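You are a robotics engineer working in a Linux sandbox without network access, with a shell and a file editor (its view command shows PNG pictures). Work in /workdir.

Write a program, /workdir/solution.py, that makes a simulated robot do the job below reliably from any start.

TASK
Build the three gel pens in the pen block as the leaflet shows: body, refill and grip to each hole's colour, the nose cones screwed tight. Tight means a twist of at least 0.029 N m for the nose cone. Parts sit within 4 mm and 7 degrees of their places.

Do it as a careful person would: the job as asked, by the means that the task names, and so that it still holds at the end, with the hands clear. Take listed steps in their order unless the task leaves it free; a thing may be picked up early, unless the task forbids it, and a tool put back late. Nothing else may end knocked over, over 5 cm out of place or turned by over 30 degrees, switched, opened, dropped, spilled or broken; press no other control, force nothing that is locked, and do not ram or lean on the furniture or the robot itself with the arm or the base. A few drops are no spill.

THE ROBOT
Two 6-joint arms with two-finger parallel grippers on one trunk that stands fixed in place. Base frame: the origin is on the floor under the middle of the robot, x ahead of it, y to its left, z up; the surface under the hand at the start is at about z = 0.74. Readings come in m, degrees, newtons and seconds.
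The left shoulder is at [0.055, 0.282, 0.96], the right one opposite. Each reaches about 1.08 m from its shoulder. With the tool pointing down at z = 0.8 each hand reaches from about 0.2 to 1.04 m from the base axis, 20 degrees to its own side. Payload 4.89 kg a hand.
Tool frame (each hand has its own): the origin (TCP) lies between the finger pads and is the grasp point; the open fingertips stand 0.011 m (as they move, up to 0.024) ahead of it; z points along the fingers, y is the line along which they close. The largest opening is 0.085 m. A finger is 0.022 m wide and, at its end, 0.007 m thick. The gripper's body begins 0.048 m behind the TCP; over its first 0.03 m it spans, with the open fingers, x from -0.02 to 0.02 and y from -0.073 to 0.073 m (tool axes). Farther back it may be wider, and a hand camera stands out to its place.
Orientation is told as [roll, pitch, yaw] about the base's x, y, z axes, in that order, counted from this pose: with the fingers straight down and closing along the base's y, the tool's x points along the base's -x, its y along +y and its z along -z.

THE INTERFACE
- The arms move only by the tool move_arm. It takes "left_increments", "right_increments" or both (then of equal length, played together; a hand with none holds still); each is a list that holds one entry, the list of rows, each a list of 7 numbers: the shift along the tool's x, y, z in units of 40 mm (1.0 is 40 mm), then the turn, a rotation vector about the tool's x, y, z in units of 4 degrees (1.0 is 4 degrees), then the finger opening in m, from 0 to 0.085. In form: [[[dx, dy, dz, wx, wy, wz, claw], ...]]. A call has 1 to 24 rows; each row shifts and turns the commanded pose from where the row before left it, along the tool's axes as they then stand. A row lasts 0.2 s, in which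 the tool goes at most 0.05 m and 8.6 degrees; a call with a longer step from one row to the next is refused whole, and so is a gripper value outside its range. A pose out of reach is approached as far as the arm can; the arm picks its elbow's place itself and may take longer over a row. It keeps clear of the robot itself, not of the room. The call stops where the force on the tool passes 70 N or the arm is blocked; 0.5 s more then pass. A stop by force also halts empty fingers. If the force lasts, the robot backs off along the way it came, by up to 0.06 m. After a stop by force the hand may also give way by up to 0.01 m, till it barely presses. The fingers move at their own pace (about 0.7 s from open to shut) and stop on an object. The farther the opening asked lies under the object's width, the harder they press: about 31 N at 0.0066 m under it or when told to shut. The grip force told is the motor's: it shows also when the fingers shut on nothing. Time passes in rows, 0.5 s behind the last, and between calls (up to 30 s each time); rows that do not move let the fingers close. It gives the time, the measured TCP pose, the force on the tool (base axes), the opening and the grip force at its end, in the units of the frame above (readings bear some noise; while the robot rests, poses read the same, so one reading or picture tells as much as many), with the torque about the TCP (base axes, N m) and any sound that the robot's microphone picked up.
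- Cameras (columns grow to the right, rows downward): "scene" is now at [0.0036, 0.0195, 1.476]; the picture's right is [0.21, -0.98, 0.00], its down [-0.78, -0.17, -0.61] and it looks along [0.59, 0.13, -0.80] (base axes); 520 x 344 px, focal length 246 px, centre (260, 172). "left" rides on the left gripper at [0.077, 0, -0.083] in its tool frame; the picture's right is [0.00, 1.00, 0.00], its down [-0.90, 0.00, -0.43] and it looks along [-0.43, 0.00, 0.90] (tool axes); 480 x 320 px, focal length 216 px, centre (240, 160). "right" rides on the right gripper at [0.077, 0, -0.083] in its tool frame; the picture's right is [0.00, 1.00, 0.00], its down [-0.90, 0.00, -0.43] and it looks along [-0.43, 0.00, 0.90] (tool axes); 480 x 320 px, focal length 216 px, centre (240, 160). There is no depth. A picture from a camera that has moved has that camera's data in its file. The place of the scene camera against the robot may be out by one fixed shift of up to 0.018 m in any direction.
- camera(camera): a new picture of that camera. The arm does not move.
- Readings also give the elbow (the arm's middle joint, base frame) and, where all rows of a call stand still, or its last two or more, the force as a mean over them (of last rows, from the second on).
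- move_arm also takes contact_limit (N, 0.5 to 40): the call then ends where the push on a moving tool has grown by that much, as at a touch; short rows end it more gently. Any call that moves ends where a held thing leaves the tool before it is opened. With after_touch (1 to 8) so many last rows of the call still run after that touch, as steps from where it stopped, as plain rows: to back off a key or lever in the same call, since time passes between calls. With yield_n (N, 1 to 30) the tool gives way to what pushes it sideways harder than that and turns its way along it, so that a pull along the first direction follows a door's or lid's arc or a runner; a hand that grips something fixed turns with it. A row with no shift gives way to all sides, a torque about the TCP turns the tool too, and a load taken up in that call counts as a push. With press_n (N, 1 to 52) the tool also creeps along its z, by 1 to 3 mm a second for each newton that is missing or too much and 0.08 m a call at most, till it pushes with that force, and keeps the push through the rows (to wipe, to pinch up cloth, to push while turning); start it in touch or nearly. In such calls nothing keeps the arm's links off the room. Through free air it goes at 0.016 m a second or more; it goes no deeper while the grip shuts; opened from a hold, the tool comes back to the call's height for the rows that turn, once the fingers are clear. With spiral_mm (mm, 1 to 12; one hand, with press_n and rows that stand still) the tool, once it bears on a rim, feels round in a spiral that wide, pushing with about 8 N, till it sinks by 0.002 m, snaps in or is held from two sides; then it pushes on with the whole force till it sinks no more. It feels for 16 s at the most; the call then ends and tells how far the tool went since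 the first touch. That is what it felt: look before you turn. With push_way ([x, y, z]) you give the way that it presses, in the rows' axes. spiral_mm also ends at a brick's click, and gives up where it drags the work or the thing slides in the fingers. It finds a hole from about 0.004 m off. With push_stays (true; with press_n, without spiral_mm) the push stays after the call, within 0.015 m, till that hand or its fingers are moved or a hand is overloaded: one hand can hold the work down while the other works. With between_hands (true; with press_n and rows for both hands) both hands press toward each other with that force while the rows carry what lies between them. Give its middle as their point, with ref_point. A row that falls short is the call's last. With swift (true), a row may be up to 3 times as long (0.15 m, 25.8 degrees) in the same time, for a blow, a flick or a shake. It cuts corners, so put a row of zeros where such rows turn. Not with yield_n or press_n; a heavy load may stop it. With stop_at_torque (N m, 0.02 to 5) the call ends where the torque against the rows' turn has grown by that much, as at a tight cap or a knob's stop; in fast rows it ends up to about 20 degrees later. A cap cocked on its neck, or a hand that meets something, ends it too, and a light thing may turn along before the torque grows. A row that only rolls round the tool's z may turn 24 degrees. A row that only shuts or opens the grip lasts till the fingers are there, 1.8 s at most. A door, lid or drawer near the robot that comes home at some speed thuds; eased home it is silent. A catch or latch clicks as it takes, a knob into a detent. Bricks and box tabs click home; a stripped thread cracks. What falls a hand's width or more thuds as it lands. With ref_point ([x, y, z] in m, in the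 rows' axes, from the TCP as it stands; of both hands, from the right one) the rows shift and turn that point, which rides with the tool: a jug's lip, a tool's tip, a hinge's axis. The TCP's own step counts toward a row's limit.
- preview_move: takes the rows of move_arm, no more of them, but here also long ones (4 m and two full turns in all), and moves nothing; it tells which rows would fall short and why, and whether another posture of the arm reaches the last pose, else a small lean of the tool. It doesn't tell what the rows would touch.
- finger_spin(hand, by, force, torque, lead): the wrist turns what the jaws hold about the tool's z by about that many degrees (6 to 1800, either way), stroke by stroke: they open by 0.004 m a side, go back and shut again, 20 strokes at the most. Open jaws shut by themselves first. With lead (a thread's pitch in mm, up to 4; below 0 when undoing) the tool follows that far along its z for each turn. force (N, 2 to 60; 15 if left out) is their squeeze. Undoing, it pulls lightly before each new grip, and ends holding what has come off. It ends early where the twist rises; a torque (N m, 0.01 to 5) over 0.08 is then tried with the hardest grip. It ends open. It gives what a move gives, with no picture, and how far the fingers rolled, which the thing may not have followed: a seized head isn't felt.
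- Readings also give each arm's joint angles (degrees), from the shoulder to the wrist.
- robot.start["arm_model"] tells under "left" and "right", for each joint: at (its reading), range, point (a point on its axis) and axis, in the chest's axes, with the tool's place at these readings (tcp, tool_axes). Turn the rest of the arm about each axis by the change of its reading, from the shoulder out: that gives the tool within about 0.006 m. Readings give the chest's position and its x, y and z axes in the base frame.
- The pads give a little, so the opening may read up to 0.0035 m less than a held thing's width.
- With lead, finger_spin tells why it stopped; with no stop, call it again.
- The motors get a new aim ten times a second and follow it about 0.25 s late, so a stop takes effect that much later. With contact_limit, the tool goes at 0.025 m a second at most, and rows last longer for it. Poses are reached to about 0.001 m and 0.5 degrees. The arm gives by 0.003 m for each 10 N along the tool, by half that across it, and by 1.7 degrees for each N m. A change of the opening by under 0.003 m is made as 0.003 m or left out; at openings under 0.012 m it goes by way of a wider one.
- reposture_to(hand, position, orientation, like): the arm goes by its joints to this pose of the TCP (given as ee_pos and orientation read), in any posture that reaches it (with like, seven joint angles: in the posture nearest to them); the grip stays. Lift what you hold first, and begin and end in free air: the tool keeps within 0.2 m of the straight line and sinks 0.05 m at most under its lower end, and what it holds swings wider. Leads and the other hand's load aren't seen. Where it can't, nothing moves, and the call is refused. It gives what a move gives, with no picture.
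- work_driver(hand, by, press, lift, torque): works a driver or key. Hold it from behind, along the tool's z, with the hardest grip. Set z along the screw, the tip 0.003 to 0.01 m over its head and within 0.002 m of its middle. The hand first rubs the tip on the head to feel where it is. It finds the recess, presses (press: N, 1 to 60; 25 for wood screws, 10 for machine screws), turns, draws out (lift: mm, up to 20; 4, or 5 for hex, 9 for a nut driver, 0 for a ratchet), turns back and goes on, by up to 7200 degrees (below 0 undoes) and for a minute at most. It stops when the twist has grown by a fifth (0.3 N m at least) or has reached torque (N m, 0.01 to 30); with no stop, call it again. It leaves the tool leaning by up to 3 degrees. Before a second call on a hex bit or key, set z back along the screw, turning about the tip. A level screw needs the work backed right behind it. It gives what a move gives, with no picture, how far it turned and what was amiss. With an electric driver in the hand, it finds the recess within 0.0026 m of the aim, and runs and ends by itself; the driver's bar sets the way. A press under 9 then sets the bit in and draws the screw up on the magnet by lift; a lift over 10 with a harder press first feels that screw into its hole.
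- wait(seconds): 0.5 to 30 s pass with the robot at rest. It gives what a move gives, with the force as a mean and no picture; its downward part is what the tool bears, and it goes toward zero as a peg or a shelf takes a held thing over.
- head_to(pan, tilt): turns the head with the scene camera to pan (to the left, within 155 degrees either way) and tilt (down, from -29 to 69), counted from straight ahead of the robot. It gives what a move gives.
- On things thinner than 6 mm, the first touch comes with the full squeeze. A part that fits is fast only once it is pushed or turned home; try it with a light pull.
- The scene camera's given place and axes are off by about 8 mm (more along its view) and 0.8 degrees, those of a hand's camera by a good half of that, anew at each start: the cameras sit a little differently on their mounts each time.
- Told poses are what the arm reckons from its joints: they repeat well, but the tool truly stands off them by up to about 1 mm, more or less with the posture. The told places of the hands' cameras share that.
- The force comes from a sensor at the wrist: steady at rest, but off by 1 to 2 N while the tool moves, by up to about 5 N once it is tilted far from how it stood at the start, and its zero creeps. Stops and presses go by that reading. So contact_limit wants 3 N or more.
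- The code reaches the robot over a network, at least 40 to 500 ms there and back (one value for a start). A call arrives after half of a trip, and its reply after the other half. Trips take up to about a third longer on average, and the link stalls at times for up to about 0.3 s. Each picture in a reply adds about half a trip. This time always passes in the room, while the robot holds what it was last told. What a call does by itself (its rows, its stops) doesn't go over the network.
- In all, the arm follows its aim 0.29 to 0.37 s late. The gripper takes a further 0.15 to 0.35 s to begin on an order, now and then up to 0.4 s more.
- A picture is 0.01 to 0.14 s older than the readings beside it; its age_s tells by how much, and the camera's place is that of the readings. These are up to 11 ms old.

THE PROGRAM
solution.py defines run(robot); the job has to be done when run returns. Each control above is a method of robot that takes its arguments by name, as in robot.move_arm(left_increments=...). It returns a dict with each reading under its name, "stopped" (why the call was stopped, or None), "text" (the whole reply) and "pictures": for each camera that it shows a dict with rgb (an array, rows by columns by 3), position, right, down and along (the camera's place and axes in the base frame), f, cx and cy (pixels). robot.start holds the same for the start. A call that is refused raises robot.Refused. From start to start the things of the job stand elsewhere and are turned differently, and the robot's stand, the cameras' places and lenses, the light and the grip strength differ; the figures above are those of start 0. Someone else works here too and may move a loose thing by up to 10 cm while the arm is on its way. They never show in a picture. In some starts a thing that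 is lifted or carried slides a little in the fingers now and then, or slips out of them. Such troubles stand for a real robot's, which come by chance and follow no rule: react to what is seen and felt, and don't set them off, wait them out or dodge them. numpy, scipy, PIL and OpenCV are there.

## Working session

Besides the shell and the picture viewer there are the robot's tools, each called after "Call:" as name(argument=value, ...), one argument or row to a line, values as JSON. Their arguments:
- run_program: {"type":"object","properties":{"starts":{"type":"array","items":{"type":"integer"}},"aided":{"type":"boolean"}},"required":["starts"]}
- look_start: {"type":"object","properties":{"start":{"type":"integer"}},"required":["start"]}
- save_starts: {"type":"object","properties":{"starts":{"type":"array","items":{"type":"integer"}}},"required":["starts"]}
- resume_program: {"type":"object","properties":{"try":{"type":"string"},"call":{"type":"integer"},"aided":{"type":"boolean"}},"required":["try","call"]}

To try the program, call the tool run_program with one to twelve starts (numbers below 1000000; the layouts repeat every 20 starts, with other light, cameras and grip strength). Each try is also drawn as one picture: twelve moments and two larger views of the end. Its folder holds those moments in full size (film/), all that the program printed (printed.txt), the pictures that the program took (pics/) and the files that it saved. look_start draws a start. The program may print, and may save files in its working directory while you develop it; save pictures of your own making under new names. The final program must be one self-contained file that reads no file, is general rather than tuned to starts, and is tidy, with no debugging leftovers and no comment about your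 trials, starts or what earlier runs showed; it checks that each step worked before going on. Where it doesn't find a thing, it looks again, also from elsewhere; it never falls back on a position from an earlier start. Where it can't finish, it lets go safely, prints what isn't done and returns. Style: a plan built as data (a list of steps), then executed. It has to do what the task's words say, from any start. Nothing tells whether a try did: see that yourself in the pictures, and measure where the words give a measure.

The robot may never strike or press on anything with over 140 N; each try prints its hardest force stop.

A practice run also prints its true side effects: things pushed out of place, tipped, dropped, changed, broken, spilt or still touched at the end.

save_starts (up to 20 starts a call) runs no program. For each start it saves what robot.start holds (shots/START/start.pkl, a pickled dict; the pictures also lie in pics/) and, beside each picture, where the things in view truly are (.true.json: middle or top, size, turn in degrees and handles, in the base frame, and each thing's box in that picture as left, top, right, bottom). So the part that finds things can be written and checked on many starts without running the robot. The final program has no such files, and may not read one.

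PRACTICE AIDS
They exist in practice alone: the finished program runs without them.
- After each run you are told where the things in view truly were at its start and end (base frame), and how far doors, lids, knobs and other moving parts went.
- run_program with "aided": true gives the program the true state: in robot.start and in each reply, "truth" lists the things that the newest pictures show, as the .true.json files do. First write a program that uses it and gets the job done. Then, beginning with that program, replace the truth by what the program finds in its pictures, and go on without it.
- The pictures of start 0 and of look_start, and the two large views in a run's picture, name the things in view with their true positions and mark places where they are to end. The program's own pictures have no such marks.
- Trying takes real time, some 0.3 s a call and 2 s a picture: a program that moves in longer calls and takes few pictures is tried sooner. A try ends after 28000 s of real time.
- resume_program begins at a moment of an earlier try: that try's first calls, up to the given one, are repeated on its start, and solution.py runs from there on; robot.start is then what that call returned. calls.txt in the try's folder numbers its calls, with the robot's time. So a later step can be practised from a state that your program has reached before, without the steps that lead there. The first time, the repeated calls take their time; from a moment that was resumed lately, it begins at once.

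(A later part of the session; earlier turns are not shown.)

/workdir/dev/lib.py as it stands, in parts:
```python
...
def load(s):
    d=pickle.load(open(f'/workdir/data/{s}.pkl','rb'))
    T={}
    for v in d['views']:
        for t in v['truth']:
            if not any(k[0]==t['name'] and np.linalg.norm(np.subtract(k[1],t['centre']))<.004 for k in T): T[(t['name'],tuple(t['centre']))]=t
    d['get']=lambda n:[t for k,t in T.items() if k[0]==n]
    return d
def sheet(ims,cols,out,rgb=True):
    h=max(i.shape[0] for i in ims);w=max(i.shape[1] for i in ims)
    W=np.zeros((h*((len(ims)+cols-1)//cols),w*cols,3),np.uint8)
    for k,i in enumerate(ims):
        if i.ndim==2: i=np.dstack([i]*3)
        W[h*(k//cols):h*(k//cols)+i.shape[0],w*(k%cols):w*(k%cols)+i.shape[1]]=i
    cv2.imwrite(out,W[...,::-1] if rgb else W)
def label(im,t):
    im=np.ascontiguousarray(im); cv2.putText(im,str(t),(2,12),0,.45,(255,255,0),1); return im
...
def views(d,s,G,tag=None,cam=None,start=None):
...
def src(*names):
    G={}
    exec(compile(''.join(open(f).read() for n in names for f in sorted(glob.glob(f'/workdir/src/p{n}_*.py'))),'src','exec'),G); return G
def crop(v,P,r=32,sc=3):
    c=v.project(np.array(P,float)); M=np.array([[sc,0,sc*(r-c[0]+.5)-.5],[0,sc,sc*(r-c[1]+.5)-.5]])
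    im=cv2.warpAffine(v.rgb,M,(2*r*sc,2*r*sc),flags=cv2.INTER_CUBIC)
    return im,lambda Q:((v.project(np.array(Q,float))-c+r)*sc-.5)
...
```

View /workdir/view/a.png

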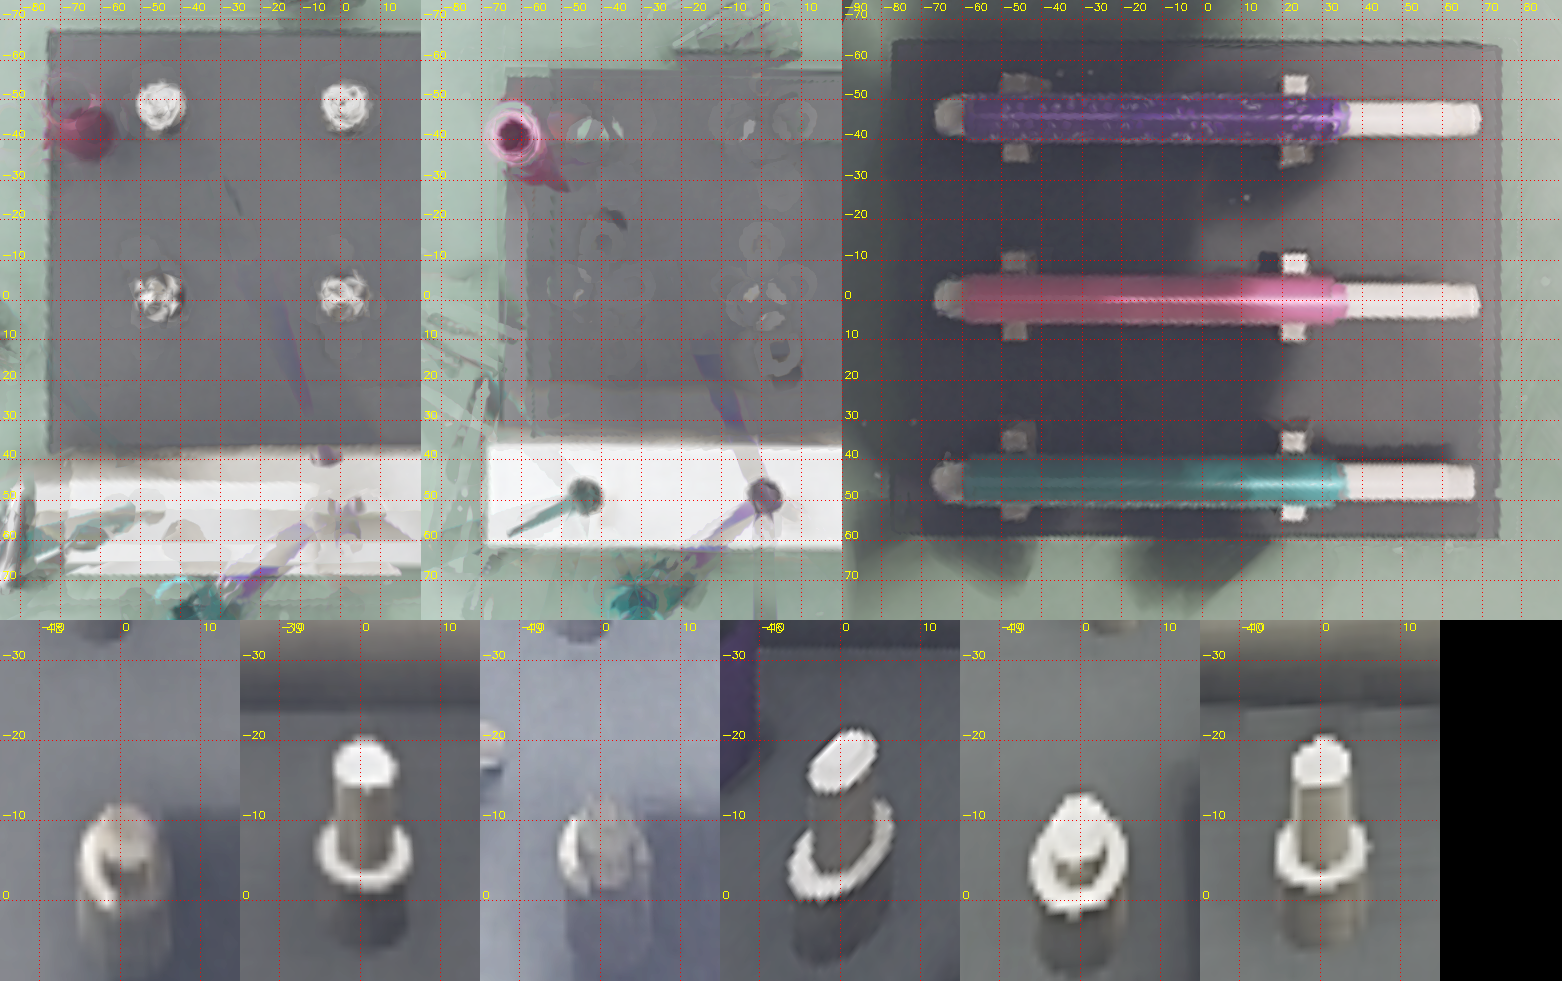

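```bash
cd /workdir; ls; ls src dev data | head -120; cat src/p1_geometry.py
```

```text
data
dev
pics
runs
shots
solution.py
src
start0
view
data:
20.pkl
20_left.cal
20_right.cal
21.pkl
21_left.cal
21_right.cal
22.pkl
22_left.cal
22_right.cal
23.pkl
23_left.cal
23_right.cal
24.pkl
24_left.cal
24_right.cal
25.pkl
25_left.cal
25_right.cal
26.pkl
26_left.cal
26_right.cal
27.pkl
27_left.cal
27_right.cal
28.pkl
28_left.cal
28_right.cal
29.pkl
29_left.cal
29_right.cal
30.pkl
30_left.cal
30_right.cal
31.pkl
31_left.cal
31_right.cal
32.pkl
32_left.cal
32_right.cal
33.pkl
33_left.cal
33_right.cal
34.pkl
34_left.cal
34_right.cal
35.pkl
35_left.cal
35_right.cal
36.pkl
36_left.cal
36_right.cal
37.pkl
37_left.cal
37_right.cal
38.pkl
38_left.cal
38_right.cal
39.pkl
39_left.cal
39_right.cal

dev:
base.py
collect.py
e1.py
e10.py
e11.py
e12.py
e13.py
e14.py
e2.py
e3.py
e4.py
e5.py
e6.py
e7.py
e8.py
e9.py
last.sh
lib.py
mont.py
t_cal.py
t_chain.py

src:
p1_geometry.py
p2_motion.py
p3_view.py
"""Builds three gel pens in the pen block: bodies, then refills, then grips, then nose cones."""
from dataclasses import dataclass, replace
from itertools import combinations, permutations, product

import cv2
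import numpy as np
from scipy import ndimage, optimize
from scipy.spatial.transform import Rotation

UP = np.array([0.0, 0.0, 1.0])
FLIP = np.diag([-1.0, 1.0, -1.0])
TABLE = 0.74


class Trouble(Exception):
    """A step cannot go on as it was planned."""


# ---------------------------------------------------------------- geometry

def unit(v):
    v = np.asarray(v, float)
    return v / np.maximum(np.linalg.norm(v, axis=-1, keepdims=True), 1e-12)


def dist(a, b):
    return float(np.linalg.norm(np.subtract(a, b)))


def flat_dist(a, b):
    return dist(a[:2], b[:2])


def at_height(point, z):
    return np.array([point[0], point[1], z])


def heading(degrees):
    return np.array([np.cos(np.radians(degrees)), np.sin(np.radians(degrees)), 0.0])


def bearing(v):
    return float(np.degrees(np.arctan2(v[1], v[0])))


def angle_between(a, b):
    return float(np.degrees(np.arccos(np.clip(unit(a) @ unit(b), -1, 1))))


def turn(vector):
    return Rotation.from_rotvec(vector).as_matrix()


def turn_of(matrix):
    return Rotation.from_matrix(matrix).as_rotvec()


def yawed(degrees):
    return turn(UP * np.radians(degrees))


def attitude(yaw, pitch=0.0, roll=0.0):
    """Tool axes. With pitch below 0 the fingers point toward yaw and the camera hangs low."""
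    return Rotation.from_euler("xyz", [roll, pitch, yaw], degrees=True).as_matrix() @ FLIP


def frame_along(axis):
    """Axes whose z is the given one and whose y is level."""
    z = unit(axis)
    y = np.cross(UP, z)
    y = unit(y) if np.linalg.norm(y) > 1e-6 else np.array([0.0, 1.0, 0.0])
    return np.column_stack([np.cross(y, z), y, z])


@dataclass
class Box:
    """A box with rounded edges; with no width it is a rod with round ends."""
    centre: np.ndarray
    axes: np.ndarray
    half: np.ndarray
    round: float = 0.0

    def moved(self, position, axes):
        return Box(position + axes @ self.centre, axes @ self.axes, self.half, self.round)

    def distance(self, points):
        out = np.abs((points - self.centre) @ self.axes) - self.half
        return np.sqrt((np.maximum(out, 0) ** 2).sum(-1)) + np.minimum(out.max(-1), 0) - self.round

    def corners(self):
        signs = np.array(list(product((-1, 1), repeat=3)))
        return self.centre + (signs * (self.half + self.round)) @ self.axes.T

    def balls(self, pitch):
        """Rows of x, y, z, radius that trace the surface."""
        lines = [np.linspace(-h, h, int(np.ceil(2 * h / pitch)) + 1) for h in self.half]
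        grid = np.array(list(product(*lines)))
        grid = grid[(np.abs(grid) >= self.half - 1e-9).any(1)]
        return np.column_stack([self.centre + grid @ self.axes.T, np.full(len(grid), self.round)])


def slab(low, high, rounding=0.0):
    low, high = np.array(low, float), np.array(high, float)
    return Box((low + high) / 2, np.eye(3), np.abs(high - low) / 2 - rounding, rounding)


def rod(a, b, radius):
    a, b = np.array(a, float), np.array(b, float)
    return Box((a + b) / 2, frame_along(b - a), np.array([0, 0, dist(a, b) / 2]), radius)


def clearance(balls, boxes):
    """Least gap between each set of balls (sets x balls x 4) and the boxes, capped at 5 cm."""
    points, radii = balls[..., :3].reshape(-1, 3), balls[..., 3].ravel()
    gaps = np.full(len(points), 0.05)
    for box in boxes:
        reach = np.linalg.norm(box.half) + box.round + 0.05
        near = np.flatnonzero(((points - box.centre) ** 2).sum(1) < (reach + radii) ** 2)
        gaps[near] = np.minimum(gaps[near], box.distance(points[near]) - radii[near])
    return gaps.reshape(balls.shape[:-1]).min(-1)


# ---------------------------------------------------------------- the hand and the arm

PAD_HALF_WIDTH = 0.011
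PAD_LENGTH = 0.0375
CAMERA_AT = np.array([0.077, 0.0, -0.083])
CAMERA_ALONG = unit([-0.43, 0.0, 0.90])
WIDE = 0.085


def fingertip(opening):
    """How far the fingertips stand ahead of the TCP; they swing on a link."""
    return float(np.sqrt(0.0575 ** 2 - (opening / 2 - 0.0057) ** 2) - 0.033)


def hand_shape(opening):
    """The gripper in tool axes, as pairs of a box and the room to leave round it."""
    gap, tip = opening / 2, fingertip(opening)
    shape = [(rod((0, 0, -0.098), (0, 0, -0.15), 0.04), 0.008),
             (slab((-0.021, -0.04, -0.1), (0.021, 0.04, -0.048), 0.008), 0.005),
             (slab(CAMERA_AT + (-0.02, -0.017, -0.03), CAMERA_AT + (0.026, 0.017, 0.007), 0.006), 0.006),
             (rod((0.03, 0, -0.11), CAMERA_AT + (0, 0, -0.015), 0.008), 0.006)]
    for side in (-1, 1):
        knuckle = (0, side * (gap + 0.025), tip - 0.051)
        elbow = (0, side * (0.055 + 0.18 * gap), -0.064 - 0.5 * gap)
        shape += [(slab((-0.011, side * gap, tip - PAD_LENGTH), (0.011, side * (gap + 0.0075), tip)), 0.0),
                  (slab((-0.011, side * gap, tip - 0.05), (0.011, side * (gap + 0.0135), tip - 0.009)), 0.0005),
                  (slab((-0.0195, side * gap, tip - 0.066), (0.0195, side * (gap + 0.016), tip - 0.049), 0.004), 0.002)]
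        for a, b, width in ((knuckle, (0, side * (gap + 0.009), tip - 0.022), 0.005), (knuckle, elbow, 0.013),
                            (elbow, (0, side * 0.03, -0.083), 0.008),
                            ((0, side * (gap + 0.007), tip - 0.058), (0, side * 0.013, -0.077), 0.013)):
            link = rod(a, b, 0.007)
            shape.append((replace(link, half=link.half + (0, width, 0)), 0.003))
    return shape


def hand_balls(opening):
    return np.vstack([box.balls(0.008 if room < 0.002 else 0.014) + (0, 0, 0, room)
                      for box, room in hand_shape(opening)])


class Chain:
    """Forward and inverse kinematics of one arm, for many poses at once."""

    def __init__(self, model, chest, chest_axes):
        used = [i for i, (low, high) in enumerate(model["range"]) if high > low]
        self.used = used
        self.at = np.radians(model["at"])[used]
        self.limits = np.radians(model["range"])[used]
        self.axes = unit(np.array(model["axis"])[used] @ chest_axes)
        self.points = chest + np.array(model["point"])[used] @ chest_axes
        self.tcp = chest + np.array(model["tcp"]) @ chest_axes
        self.tool = Rotation.from_matrix((np.array(model["tool_axes"]) @ chest_axes).T).as_matrix()
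        # At zero readings the upper arm, the forearm and the first wrist link lie in one known plane.
        _, _, joints, axes = self.forward(np.zeros((1, 6)))
        joints, axes = joints[0], axes[0]
        self.base, self.signs = joints[0], np.sign([axes[0, 2], axes[4, 0]])
        self.upper, self.fore = joints[2, 2] - joints[1, 2], joints[3, 2] - joints[2, 2]
        self.link, self.offset = joints[5, 0] - joints[3, 0], joints[4, 1] - joints[0, 1]
        self.hand = float((self.tcp - self.points[4]) @ self.tool[:, 2])

    def forward(self, q):
        """TCP, tool axes, and a point and the axis of each joint."""
        spin, shift = np.tile(np.eye(3), (len(q), 1, 1)), np.zeros((len(q), 3))
        joints, axes = [], []
        for i, (point, axis) in enumerate(zip(self.points, self.axes)):
            joints.append(spin @ point + shift)
            axes.append(spin @ axis)
            spin = spin @ turn((q[:, i] - self.at[i])[:, None] * axis)
            shift = joints[-1] - spin @ point
        return spin @ self.tcp + shift, spin @ self.tool, np.stack(joints, 1), np.stack(axes, 1)

    def inverse(self, positions, axes):
        """Joint angles with the elbow up, and how many degrees are left to the nearest limit."""
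        along = axes[:, :, 2]
        wrist = positions - self.hand * along - self.base
        radius = np.sqrt(np.maximum(wrist[:, 0] ** 2 + wrist[:, 1] ** 2 - self.offset ** 2, 1e-9))
        pan = np.arctan2(wrist[:, 1], wrist[:, 0]) - np.arctan2(self.offset, radius)
        ahead = along[:, 0] * np.cos(pan) + along[:, 1] * np.sin(pan)
        aside = along[:, 1] * np.cos(pan) - along[:, 0] * np.sin(pan)
        rise = np.arctan2(ahead, -along[:, 2])
        out, high = radius - self.link * np.cos(rise), wrist[:, 2] - self.link * np.sin(rise)
        cosine = (out ** 2 + high ** 2 - self.upper ** 2 - self.fore ** 2) / (2 * self.upper * self.fore)
        elbow = np.arccos(np.clip(cosine, -1, 1))
        lift = np.arctan2(out, high) - np.arctan2(self.fore * np.sin(elbow), self.upper + self.fore * np.cos(elbow))
        q = np.column_stack([pan * self.signs[0], lift, elbow, lift + elbow + rise,
                             np.pi / 2 + self.signs[1] * np.arcsin(np.clip(aside, -1, 1)), np.zeros(len(pan))])
        _, reached, _, joint_axes = self.forward(q)
        q[:, 5] = np.arctan2((np.cross(reached[:, :, 0], axes[:, :, 0]) * joint_axes[:, 5]).sum(1),
                             (reached[:, :, 0] * axes[:, :, 0]).sum(1))
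        spare = np.minimum(q - self.limits[:, 0], self.limits[:, 1] - q)
        spare[:, 2] = np.minimum(spare[:, 2], elbow - np.radians(14))
        spare[:, 4] = np.minimum(q[:, 4], np.pi - q[:, 4]) - np.radians(20)
        return q, np.degrees(spare.min(1))

    def links(self, q):
        """The arm's links as (one end, other end, radius), the hand left out."""
        tcp, tool, joints, axes = self.forward(q)
        inward = axes[:, 1] * np.sign(self.offset)
        elbow, wrist = joints[:, 2], joints[:, 4]
        return [(joints[:, 1], elbow + 0.138 * inward, 0.068), (elbow + 0.15 * inward, elbow, 0.068),
                (elbow, joints[:, 3], 0.05), (joints[:, 3] - 0.03 * inward, wrist + 0.025 * inward, 0.05),
                (wrist - 0.025 * self.signs[1] * axes[:, 4], tcp - self.hand * tool[:, :, 2], 0.048),
                (tcp - (self.hand + 0.025) * tool[:, :, 2], tcp - 0.15 * tool[:, :, 2], 0.046)]
```

```bash
cd /workdir; cat src/p2_motion.py; cat src/p3_view.py; cat dev/lib.py
```

```text
class Arm:
    """One arm: its readings, its commanded pose and its moves.

    Poses are kept in the frame of the work; `bias` is what this arm's readings are off by."""

    def __init__(self, robot, name):
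        start = robot.start
        self.robot, self.name = robot, name
        self.side = 1 if name == "left" else -1
        self.chain = Chain(start["arm_model"][name], np.array(start["chest position"]), np.array(start["chest axes"]))
        self.bias = np.zeros(3)
        self.lens = np.zeros(6)
        self.load = None
        self.read(start)
        self.aim, self.aim_axes, self.claw = self.position, self.axes, min(self.opening, WIDE)

    def read(self, reply):
        def value(key):
            return np.array(reply[f"{self.name}_{key}"], float)
        roll, pitch, yaw = value("orientation")
        self.position, self.axes = value("ee_pos") - self.bias, attitude(yaw, pitch, roll)
        self.opening, self.squeeze = float(value("opening")), float(value("grasp_force"))
        self.force, self.moment = value("ft_force"), value("moment")
        self.q = np.radians(value("joint angles"))[self.chain.used]

    def rest_here(self, reply):
        """Takes the measured pose as the commanded one."""
        self.read(reply)
        self.aim, self.aim_axes = self.position, self.axes

    def play(self, rows, **options):
        reply = self.robot.move_arm(**{f"{self.name}_increments": [rows]}, **options)
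        self.read(reply)
        return reply

    def set_claw(self, opening):
        self.claw = float(opening)
        self.play([[0.0] * 6 + [self.claw]])

    def follow(self, positions, axes, **options):
        """Goes through the poses, a row each. Tells why it stopped, or None."""
        rows = []
        for p, r in zip(positions, axes):
            shift, spin = self.aim_axes.T @ (p - self.aim), np.degrees(turn_of(self.aim_axes.T @ r))
            rows.append([*map(float, shift / 0.04), *map(float, spin / 4), self.claw])
            self.aim, self.aim_axes = p, r
        for first in range(0, len(rows), 24):
            reply = self.play(rows[first:first + 24], **options)
            if reply["stopped"] or "out of reach" in reply["text"]:
                self.rest_here(reply)
                return reply["stopped"] or "out of reach"
        if "contact_limit" not in options:
            self.aim = (self.aim + self.position) / 2
            self.aim_axes = self.aim_axes @ turn(turn_of(self.aim_axes.T @ self.axes) / 2)
        return None

    def line(self, position, axes=None, speed=0.08, **options):
        """Goes straight to a pose that is near in attitude. Tells why it stopped, or None."""
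        axes = self.aim_axes if axes is None else axes
        spin = turn_of(self.aim_axes.T @ axes)
        count = int(max(dist(position, self.aim) / (0.2 * speed), np.linalg.norm(spin) / np.radians(5))) + 1
        share = np.linspace(0, 1, count + 1)[1:, None]
        return self.follow(self.aim + share * (position - self.aim), self.aim_axes @ turn(share * spin), **options)

    def leg(self, start, goal):
        """Poses on a straight line; the hand turns the way that its joints allow."""
        q = self.chain.inverse(np.array([start[0], goal[0]]), np.array([start[1], goal[1]]))[0]
        count = int(max(dist(start[0], goal[0]) / 0.02, np.abs(q[1] - q[0])[3:].sum() / np.radians(6))) + 2
        share = np.linspace(0, 1, count + 1)[1:, None]
        share = (share + share ** 2 * (3 - 2 * share)) / 2
        axes = self.chain.forward(q[0] + share * (q[1] - q[0]))[1]
        axes = axes @ turn(share * turn_of(axes[-1].T @ goal[1]))
        return start[0] + share * (goal[0] - start[0]), axes

    def shape(self, position=None, axes=None, opening=None):
        """The whole arm as boxes."""
        if position is None:
            position, axes, opening = self.position, self.axes, self.opening
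        q = self.chain.inverse(position[None], axes[None])[0]
        return ([box.moved(position, axes) for box, _ in hand_shape(opening)]
                + [rod(a[0], b[0], radius) for a, b, radius in self.chain.links(q)])

    def room(self, positions, axes, opening, boxes, load=None):
        """For each pose the gap to the boxes (below 0 out of reach) and the degrees left in the joints."""
        q, spare = self.chain.inverse(positions, axes)
        gaps = np.full(len(q), -1.0)
        local = hand_balls(opening)
        if load is not None:
            local = np.vstack([local, load.balls(0.008)])
        for chunk in np.array_split(np.flatnonzero(spare > 2), len(q) // 200 + 1):
            if not len(chunk):
                continue
            centres = [positions[chunk, None] + local[:, :3] @ axes[chunk].transpose(0, 2, 1)]
            radii = [local[:, 3]]
            for a, b, radius in self.chain.links(q[chunk]):
                share = np.linspace(0, 1, int(dist(a[0], b[0]) / 0.04) + 2)[:, None]
                centres.append(a[:, None] + share * (b - a)[:, None])
                radii.append(np.full(len(share), radius + 0.015))
            centres = np.concatenate(centres, 1)
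            radii = np.broadcast_to(np.concatenate(radii)[:, None], (*centres.shape[:2], 1))
            gaps[chunk] = clearance(np.concatenate([centres, radii], 2), boxes)
        return gaps, spare

    def home(self):
        return np.array([0.38, 0.42 * self.side, TABLE + 0.3]), attitude(-10 * self.side)

    def route(self, position, axes, boxes):
        """The lowest clear way to a pose, as a list of legs, or None."""
        start, goal = (self.aim, self.aim_axes), (position, axes)
        opening = self.opening if self.load is not None else self.claw
        ends = self.room(np.array([start[0], position]), np.array([start[1], axes]), opening, boxes, self.load)[0]
        lifts = sorted(product((0, 0.03, 0.07, 0.12, 0.2), repeat=2), key=sum)
        middle = (start[0] + position) / 2
        detours = [[], [(np.array([min(middle[0], 0.42), middle[1], TABLE + 0.26]), attitude(-20 * self.side))],
                   [self.home()]]
        for detour, (first, last) in product(detours, lifts):
            stops = [start] + [(start[0] + first * UP, start[1])] * bool(first) + detour
            stops += [(position + last * UP, axes)] * bool(last) + [goal]
            legs = [self.leg(a, b) for a, b in zip(stops, stops[1:])]
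            points, turns = (np.concatenate(column) for column in zip(*legs))
            q, spare = self.chain.inverse(points, turns)
            if spare[1:].min() < 0 or np.abs(np.diff(q, axis=0)).max() > np.radians(20):
                continue
            wanted = np.minimum(0.012, np.minimum(
                max(ends[0], -0.01) - 0.002 + 0.1 * np.linalg.norm(points - start[0], axis=1),
                ends[1] - 0.002 + 0.1 * np.linalg.norm(points - position, axis=1)))
            if (self.room(points, turns, opening, boxes, self.load)[0] >= wanted).all():
                return legs
        return None


# ---------------------------------------------------------------- pictures

def sample(image, pixels):
    """The image at fractional pixel places."""
    flat = pixels.reshape(-1, 2).astype(np.float32) - 0.5
    padded = np.vstack([flat, np.zeros((-len(flat) % 256, 2), np.float32)]).reshape(-1, 256, 2)
    found = cv2.remap(image, padded, None, cv2.INTER_LINEAR, borderMode=cv2.BORDER_CONSTANT)
    return found.reshape(-1, *image.shape[2:])[:len(flat)].reshape(*pixels.shape[:-1], *image.shape[2:])


def blur(image, sigma):
    return cv2.GaussianBlur(np.float32(image), (0, 0), sigma)


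def ramp(value, low, high):
    return np.clip((value - low) / (high - low), 0, 1)


class View:
    """A picture with its camera. `arm` is the arm that carries the camera, if any."""

    def __init__(self, picture, arm=None):
        self.arm = arm
        self.rgb = np.asarray(picture["rgb"], np.uint8)
        self.told = np.array(picture["position"], float)
        self.told_axes = Rotation.from_matrix(
            np.column_stack([picture["right"], picture["down"], picture["along"]])).as_matrix()
        self.focal, self.middle = float(picture["f"]), np.array([picture["cx"], picture["cy"]], float)
        self.hand = [] if arm is None else [box.moved(arm.position, arm.axes)
                                            for box, _ in hand_shape(arm.opening)[4:] + hand_shape(0)[1:2]]
        self.settle()
        self.tone = np.log(blur(self.rgb, 0.6) + 25)
        self.light = self.tone.mean(2)
        smooth = np.log(blur(self.rgb, 0.9) + 12)
        red, green, blue = (smooth[..., i] for i in range(3))
        self.rosy, self.bluish = red - green, blue - green
        self.yellow = (red + green) / 2 - blue

    def settle(self, lens=None):
        """Puts the camera where it truly sits on its mount."""
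        bias = np.zeros(3) if self.arm is None else self.arm.bias
        if lens is None:
            lens = np.zeros(6) if self.arm is None else self.arm.lens
        self.position, self.axes = self.told - bias + self.told_axes @ lens[:3], self.told_axes @ turn(lens[3:])

    def project(self, points):
        local = (points - self.position) @ self.axes
        return self.middle + self.focal * local[..., :2] / np.maximum(local[..., 2:], 0.01)

    def rays(self, pixels):
        local = np.concatenate([(pixels - self.middle) / self.focal, np.ones_like(pixels[..., :1])], -1)
        return unit(local @ self.axes.T)

    def on_plane(self, pixels, height):
        rays = self.rays(np.asarray(pixels, float))
        return self.position + rays * (height - self.position[2]) / np.minimum(rays[..., 2:], -0.02)
import pickle,glob,sys,time
import numpy as np, cv2
def load(s):
    d=pickle.load(open(f'/workdir/data/{s}.pkl','rb'))
    T={}
    for v in d['views']:
        for t in v['truth']:
            if not any(k[0]==t['name'] and np.linalg.norm(np.subtract(k[1],t['centre']))<.004 for k in T): T[(t['name'],tuple(t['centre']))]=t
    d['get']=lambda n:[t for k,t in T.items() if k[0]==n]
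    return d
def sheet(ims,cols,out,rgb=True):
    h=max(i.shape[0] for i in ims);w=max(i.shape[1] for i in ims)
    W=np.zeros((h*((len(ims)+cols-1)//cols),w*cols,3),np.uint8)
    for k,i in enumerate(ims):
        if i.ndim==2: i=np.dstack([i]*3)
        W[h*(k//cols):h*(k//cols)+i.shape[0],w*(k%cols):w*(k%cols)+i.shape[1]]=i
    cv2.imwrite(out,W[...,::-1] if rgb else W)
def label(im,t):
    im=np.ascontiguousarray(im); cv2.putText(im,str(t),(2,12),0,.45,(255,255,0),1); return im
class FakeArm: pass
def views(d,s,G,tag=None,cam=None,start=None):
    out=[]
    for v in d['views']:
        if v['cam']=='scene' or v['tag']=='start': continue
        if tag and not v['tag'].startswith(tag): continue
        if cam and v['cam']!=cam: continue
        a=FakeArm(); a.name=v['cam']; a.position,a.axes,a.opening=v['pose']; x=pickle.load(open(f"/workdir/data/{s}_{v['cam']}.cal",'rb')); a.lens=x[:6]
        a.bias=x[8:11]-[*d['get']('pen block')[0]['centre'][:2],.7812]; a.position=a.position-a.bias
        w=G['View'](v['pic'],a); w.tag=v['tag']; out.append(w)
    return out
def src(*names):
    G={}
    exec(compile(''.join(open(f).read() for n in names for f in sorted(glob.glob(f'/workdir/src/p{n}_*.py'))),'src','exec'),G); return G
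def crop(v,P,r=32,sc=3):
    c=v.project(np.array(P,float)); M=np.array([[sc,0,sc*(r-c[0]+.5)-.5],[0,sc,sc*(r-c[1]+.5)-.5]])
    im=cv2.warpAffine(v.rgb,M,(2*r*sc,2*r*sc),flags=cv2.INTER_CUBIC)
    return im,lambda Q:((v.project(np.array(Q,float))-c+r)*sc-.5)
def dots(im,uv,col=(255,255,0)):
    for p in uv.reshape(-1,2):
        x,y=int(round(p[0])),int(round(p[1]))
        if 0<=x<im.shape[1] and 0<=y<im.shape[0]: im[y,x]=col
```

```bash
cd /workdir; cat dev/t_cal.py; cat dev/collect.py
```

```text
import sys; sys.path.insert(0,'dev')
from lib import *
exec(open('src/p1_geometry.py').read())
def sample(im,uv):
    flat=uv.reshape(-1,2).astype(np.float32)-.5
    pad=np.zeros((-len(flat)%256,2),np.float32)
    o=cv2.remap(im,np.vstack([flat,pad]).reshape(-1,256,2),None,cv2.INTER_LINEAR,borderMode=cv2.BORDER_REPLICATE)
    return o.reshape(-1,*im.shape[2:])[:len(flat)].reshape(*uv.shape[:-1],*im.shape[2:])
class V:
    def __init__(s,v):
        p=v['pic']; s.p=np.array(p['position']); s.A=np.column_stack([p['right'],p['down'],p['along']]); s.f=p['f']; s.c=np.array([p['cx'],p['cy']])
        rgb=np.array(p['rgb']).astype(np.float32); s.rgb=rgb
        g=cv2.GaussianBlur(rgb,(0,0),.7); 
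        s.Y=((g[...,0]+g[...,1])/2-g[...,2])/(cv2.GaussianBlur(g.mean(2),(0,0),3)+30)
    def proj(s,P,l):
        c=((P-s.p)@s.A-l[:3])@turn(l[3:6]); n=c[...,:2]/c[...,2:]
        return s.c+n*s.f*(1+l[6])*(1+l[7]*(n**2).sum(-1,keepdims=True))
th=np.linspace(0,2*np.pi,48,endpoint=False); circ=np.c_[np.cos(th),np.sin(th),0*th]
def rings(b): 
    u=np.array([np.cos(b[3]),np.sin(b[3]),0]); return (b[:3]+np.array([-1,0,1])[:,None,None]*b[4]*u+circ*b[5])
for mode in ('full','plain'):
  E=[]
  for s in range(20,40):
    d=load(s); t=d['get']('pen block')[0]
    for cam in ('left','right'):
        vs=[V(v) for v in d['views'] if v['tag']=='block' and v['cam']==cam]
        x=np.r_[np.zeros(8),t['centre'][:2]+np.random.randn(2)*.003,.782,np.radians(t['yaw']),.055,.018]; x0=x.copy()
        for rng in (10,5,3):
            obs=[]
            for v in vs:
                uv=v.proj(rings(x[8:]),x[:8]); tg=np.roll(uv,-1,1)-np.roll(uv,1,1); n=unit(np.stack([tg[...,1],-tg[...,0]],-1)); n*=np.sign((n*(uv-uv.mean(1,keepdims=True))).sum(-1,keepdims=True))
                r=np.arange(-rng,rng+.1,.25); pts=uv[...,None,:]+n[...,None,:]*r[:,None]
                g=sample(v.Y,pts+n[...,None,:])-sample(v.Y,pts-n[...,None,:]); 
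                w=np.clip(g-.6*g.max(-1,keepdims=True),0,None); off=(w*r).sum(-1)/(w.sum(-1)+1e-9)
                ok=(g.max(-1)>.08)&(uv[...,1]>4)&(uv[...,1]<195)&(abs(uv[...,0]-240)<236)
                obs.append((uv+n*off[...,None],n,ok))
            sig=np.r_[[.004]*3,[.008]*3,(.02,.05) if mode=='full' else (1e-6,1e-6),1,1,.02,1,(1e-6 ),.002]
            def res(x): return np.concatenate([(((v.proj(rings(x[8:]),x[:8])-e)*n).sum(-1)[ok]) for v,(e,n,ok) in zip(vs,obs)]+[(x-x0)/sig*2])
            o=optimize.least_squares(res,x,loss='soft_l1',f_scale=.7,x_scale=np.r_[[.001]*3,[.003]*3,.003,.003,[.001]*3,.01,.001,.001]); x=o.x
        r=res(x)[:-14]; e=(x[8:11]-[*t['centre'][:2],.782])*1000; E.append(np.r_[e,x[6]*100,x[7]*100,np.median(abs(r)),x[13]*1000,x[:3]*1000,np.degrees(x[3:6])])
        if mode=='plain': d.setdefault('lens',{})[cam]=x[:6]; pickle.dump(x,open(f'data/{s}_{cam}.cal','wb'))
  E=np.array(E); np.set_printoptions(precision=2,suppress=True,linewidth=160)
  print(mode,'ex ey ez f% k1% medres r  t  rot'); print(E.mean(0)); print(E.std(0)); print(abs(E).max(0))


import pickle
def run(robot):
    arms={n:Arm(robot,n) for n in ('left','right')}
    L,R=arms['left'],arms['right']
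    T={}; out=[]
    def note(o):
        for t in o.get('truth',[]): T[(t['name'],tuple(np.round(t['centre'],2)))]=t
    def get(n): return [t for k,t in T.items() if k[0]==n]
    note(robot.start)
    for c,p in robot.start['pictures'].items(): out.append(dict(tag='start',cam=c,pic=p,truth=robot.start['truth']))
    def snap(cam,tag):
        o=robot.camera(camera=cam); note(o); a=arms.get(cam)
        out.append(dict(tag=tag,cam=cam,pic=o['pictures'][cam],truth=o['truth'],pose=a and (a.position,a.axes,a.opening)))
    boxes=[slab((-1,-2,0),(2,2,TABLE))]
    def travel(a,p,ax):
        o=R if a is L else L
        legs=a.route(p,ax,boxes+o.shape())
        if legs is None: print('no route',a.name,p); return False
        for l in legs:
            s=a.follow(*l)
            if s: print('stop',s[:200]); return False
        return True
    for a in (L,R): travel(a,*a.home())
    snap('scene','clear')
    def box(t,extra=0,h=None):
        s=np.array(t['size'])/2+extra; c=np.array(t['centre'])
        if h: s[2]=h/2; c[2]=TABLE+h/2
        return Box(c,yawed(t['yaw']),s)
    blk=get('pen block')[0]
    lf=get('gel pen leaflet')
    boxes.append(box(lf[0]) if lf else slab((blk['centre'][0]+.16,-.3,0),(1.2,.6,1.01)))
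    if not lf: print('no leaflet')
    boxes.append(box(blk))
    def look(a,target,d,yaw,pitch,roll=0,uv=(0,-.1),tag=''):
        o=R if a is L else L
        c=[(yaw+dy,pitch+dp) for dy in range(-60,61,15) for dp in (-30,-20,-10,0,10,20)]
        c.sort(key=lambda v:abs(v[0]-yaw)*.5+abs(v[1]-pitch))
        ax=np.array([attitude(y,p,roll) for y,p in c])
        ray=unit(CAMERA_ALONG+uv[0]*np.array([0,1,0])+uv[1]*np.array([-.9,0,-.43]))
        ps=np.array(target)-ax@(CAMERA_AT+d*ray)
        g,sp=a.room(ps,ax,WIDE,boxes+o.shape())
        for i in np.flatnonzero((g>.012)&(sp>5))[:3]:
            if travel(a,ps[i],ax[i]): snap(a.name,tag); return
        print('no view',tag,yaw,pitch)
    bc=np.array(blk['centre'])+[0,0,.021]
    for a in (L,R):
        y0=-25*a.side
        if a is R:
            for t in get('pen parts board')[:1]: boxes.append(box(t,0,.05))
            for t in get('gel refill'): boxes.append(box(t,.003))
        for dy,p,r,d,uv in ((0,25,0,.26,(0,-.1)),(0,-25,0,.22,(0,-.1)),(-55,0,0,.2,(.3,-.2)),(-70,30,0,.22,(-.3,-.3)),(-20,10,20,.2,(0,.1)),(20,10,-20,.22,(-.4,-.1)),(70,30,0,.22,(.4,-.3)),(55,0,0,.2,(0,-.3))):
            if a is L and not get('gel refill'): boxes.append(slab((.4,-.4,0),(.8,bc[1]-.1,.87))); look(a,bc,d,y0+dy,p,r,uv,'block'); boxes.pop()
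            else:
                extra=[box(t,.003) for t in get('gel refill')]; boxes+=extra
                look(a,bc,d,y0+dy,p,r,uv,'block'); del boxes[len(boxes)-len(extra):]
        if a is L:
            rest=get('pen rest')[0]; boxes.append(box(rest,0,.035))
            for y,p in ((0,25),(-70,0),(50,5)): look(a,rest['centre'],.22,y,p,tag='rest')
        else:
            bd=get('pen parts board')[0]; c=at_height(bd['centre'],.75); boxes.append(box(bd,0,.04)); boxes+=[box(t,.003) for t in get('gel refill')]
            for y,p,d in ((0,25,.3),(0,-10,.25),(70,0,.25),(-70,0,.25),(0,50,.27),(60,30,.22),(-60,30,.22)): look(a,c,d,y,p,tag='board')
            for t in get('nose cone')+get('pen grip'):
                for y,p in ((0,20),(70,-10),(-70,-10)): look(a,t['centre'],.16,y,p,tag=t['name']+str(t['centre']))
        travel(a,*a.home())
    pickle.dump(dict(views=out,start={k:v for k,v in robot.start.items() if k!='pictures'}),open('data.pkl','wb'))
    print(len(out),'views')
```

```bash
cd /workdir; cat > dev/v1.py <<'E'
import sys; sys.path.insert(0,'dev')
from lib import *
ims=[]
for s in (20,23,26,30,35,38):
    d=load(s)
    v=[v for v in d['views'] if v['tag']=='clear'][0]
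    ims.append(label(np.array(v['pic']['rgb']).copy(),s))
sheet(ims,3,'view/a.png')
d=load(20)
seen=set()
for v in d['views']:
    for t in v['truth']:
        if t['name'] not in seen: seen.add(t['name']); print(t)
print({k:v for k,v in d['start'].items() if k not in('arm_model','truth','text')})
E
python dev/v1.py
```

```text
{'name': 'pen block', 'centre': [0.489, 0.162, 0.761], 'size': [0.172, 0.077, 0.042], 'yaw': -112.0, 'tilt': 0, 'foot_top_z': [0.74, 0.782]}
{'name': 'gel pen body', 'centre': [0.537, 0.38, 0.766], 'size': [0.012, 0.011, 0.132], 'yaw': -162.0, 'tilt': 90, 'foot_top_z': [0.76, 0.772]}
{'name': 'gel refill', 'centre': [0.608, -0.149, 0.808], 'size': [0.006, 0.006, 0.111], 'yaw': 94.0, 'tilt': 0, 'foot_top_z': [0.753, 0.864]}
{'name': 'pen grip', 'centre': [0.603, -0.022, 0.754], 'size': [0.013, 0.013, 0.028], 'yaw': 124.0, 'tilt': 0, 'foot_top_z': [0.74, 0.768]}
{'name': 'nose cone', 'centre': [0.526, -0.037, 0.755], 'size': [0.013, 0.012, 0.022], 'yaw': 128.0, 'tilt': 103, 'foot_top_z': [0.747, 0.764]}
{'name': 'gel pen leaflet', 'centre': [0.78, 0.237, 0.873], 'size': [0.42, 0.193, 0.265], 'yaw': -101.0, 'tilt': 0, 'foot_top_z': [0.74, 1.005]}
{'name': 'pen parts board', 'centre': [0.555, -0.108, 0.76], 'size': [0.15, 0.135, 0.04], 'yaw': -86.0, 'tilt': 0, 'foot_top_z': [0.74, 0.78]}
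{'name': 'pen rest', 'centre': [0.536, 0.38, 0.752], 'size': [0.16, 0.135, 0.024], 'yaw': -72.0, 'tilt': 0, 'foot_top_z': [0.74, 0.764]}
{'name': 'purple t-shirt', 'centre': [0.723, 0.589, 0.773], 'corners': [[0.617, 0.622, 0.742], [0.7, 0.489, 0.748], [0.81, 0.564, 0.792], [0.717, 0.702, 0.749]], 'top_z': 0.854, 'own_corners': [[0.708, 0.545, 0.741], [0.704, 0.6, 0.741], [0.704, 0.688, 0.741], [0.775, 0.544, 0.741]], 'lies_open': 0.19, 'neck': [0.725, 0.619, 0.797]}
{'name': 'folded purple t-shirt', 'centre': [0.73, -0.33, 0.771], 'size': [0.189, 0.229, 0.021], 'yaw': -89.0, 'tilt': 0, 'foot_top_z': [0.761, 0.782]}
{'stopped': None, 't': 0.0, 'left_ee_pos': [0.5786, 0.2244, 1.0714], 'left_orientation': [0.0, 0.0, 0.0], 'left_ft_force': [0.0, 0.0, 0.0], 'left_moment': [0.0, 0.0, 0.0], 'left_opening': 0.0851, 'left_grasp_force': 0.0, 'left_joint angles': [6.7, 7.0, 0.0, 93.0, 100.1, 90.0, 6.7], 'left_elbow': [0.1111, 0.4071, 1.382], 'right_ee_pos': [0.519, -0.2122, 1.0554], 'right_orientation': [0.0, 0.0, 0.0], 'right_ft_force': [0.0, 0.0, 0.0], 'right_moment': [0.0, 0.0, 0.0], 'right_opening': 0.0851, 'right_grasp_force': 0.1, 'right_joint angles': [8.9, 0.5, 0.0, 102.4, 102.9, 90.0, 8.9], 'right_elbow': [0.0621, -0.4129, 1.385], 'chest position': [-0.0, 0.0001, 0.9598], 'chest axes': [[1.0, 0.0, 0.0], [0.0, 1.0, 0.0], [0.0, 0.0, 1.0]], 'head pan, tilt': [8.1, 53.0]}
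```

View /workdir/view/a.png

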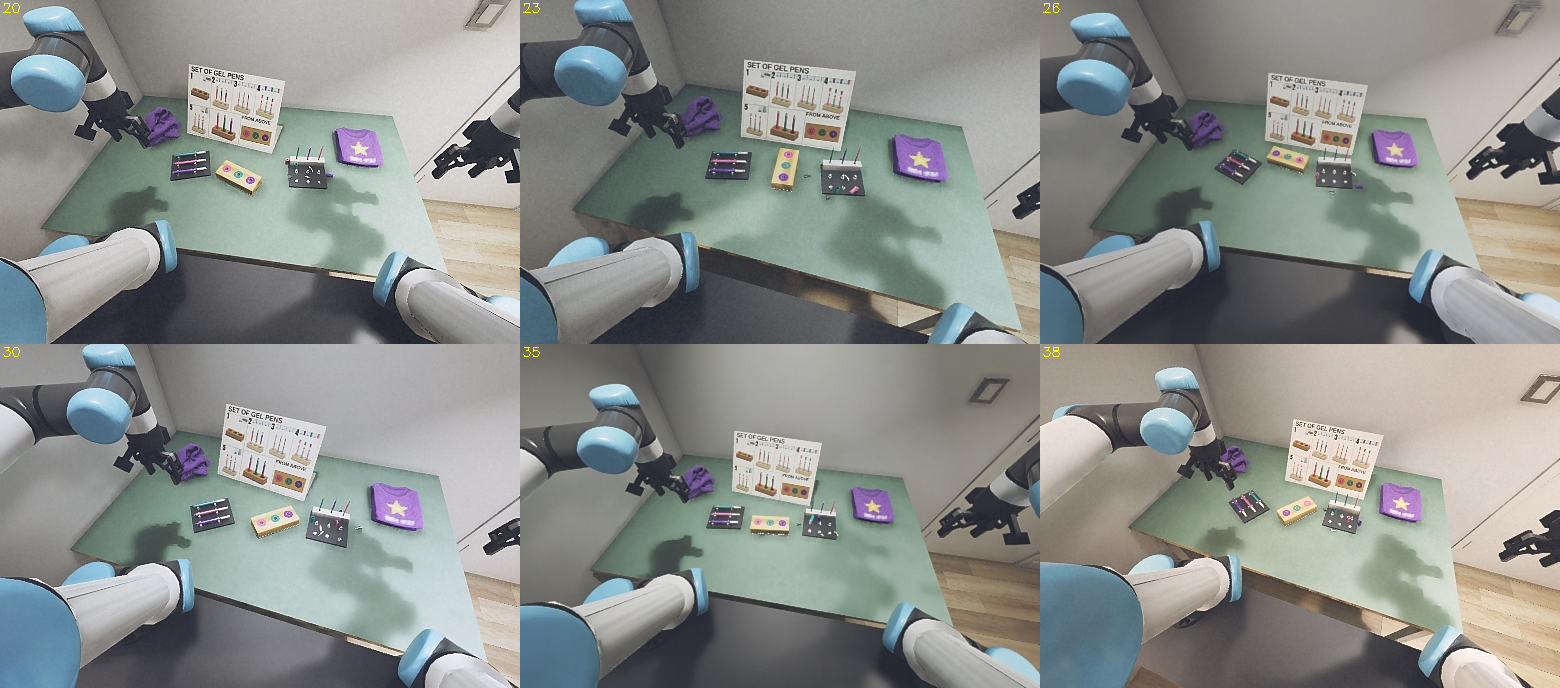

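```bash
cd /workdir; cat > dev/v2.py <<'E'
import sys; sys.path.insert(0,'dev')
from lib import *
G=src(1,3)
ims=[]
for s in range(20,40):
    d=load(s)
    v=views(d,s,G,'board')[0]
    c=d['get']('pen parts board')[0]['centre']
    im,_=crop(v,[c[0],c[1],.75],r=80,sc=2)
    ims.append(label(im,s))
sheet(ims,5,'view/a.png')
E
python dev/v2.py
```

```text
(no output)
```

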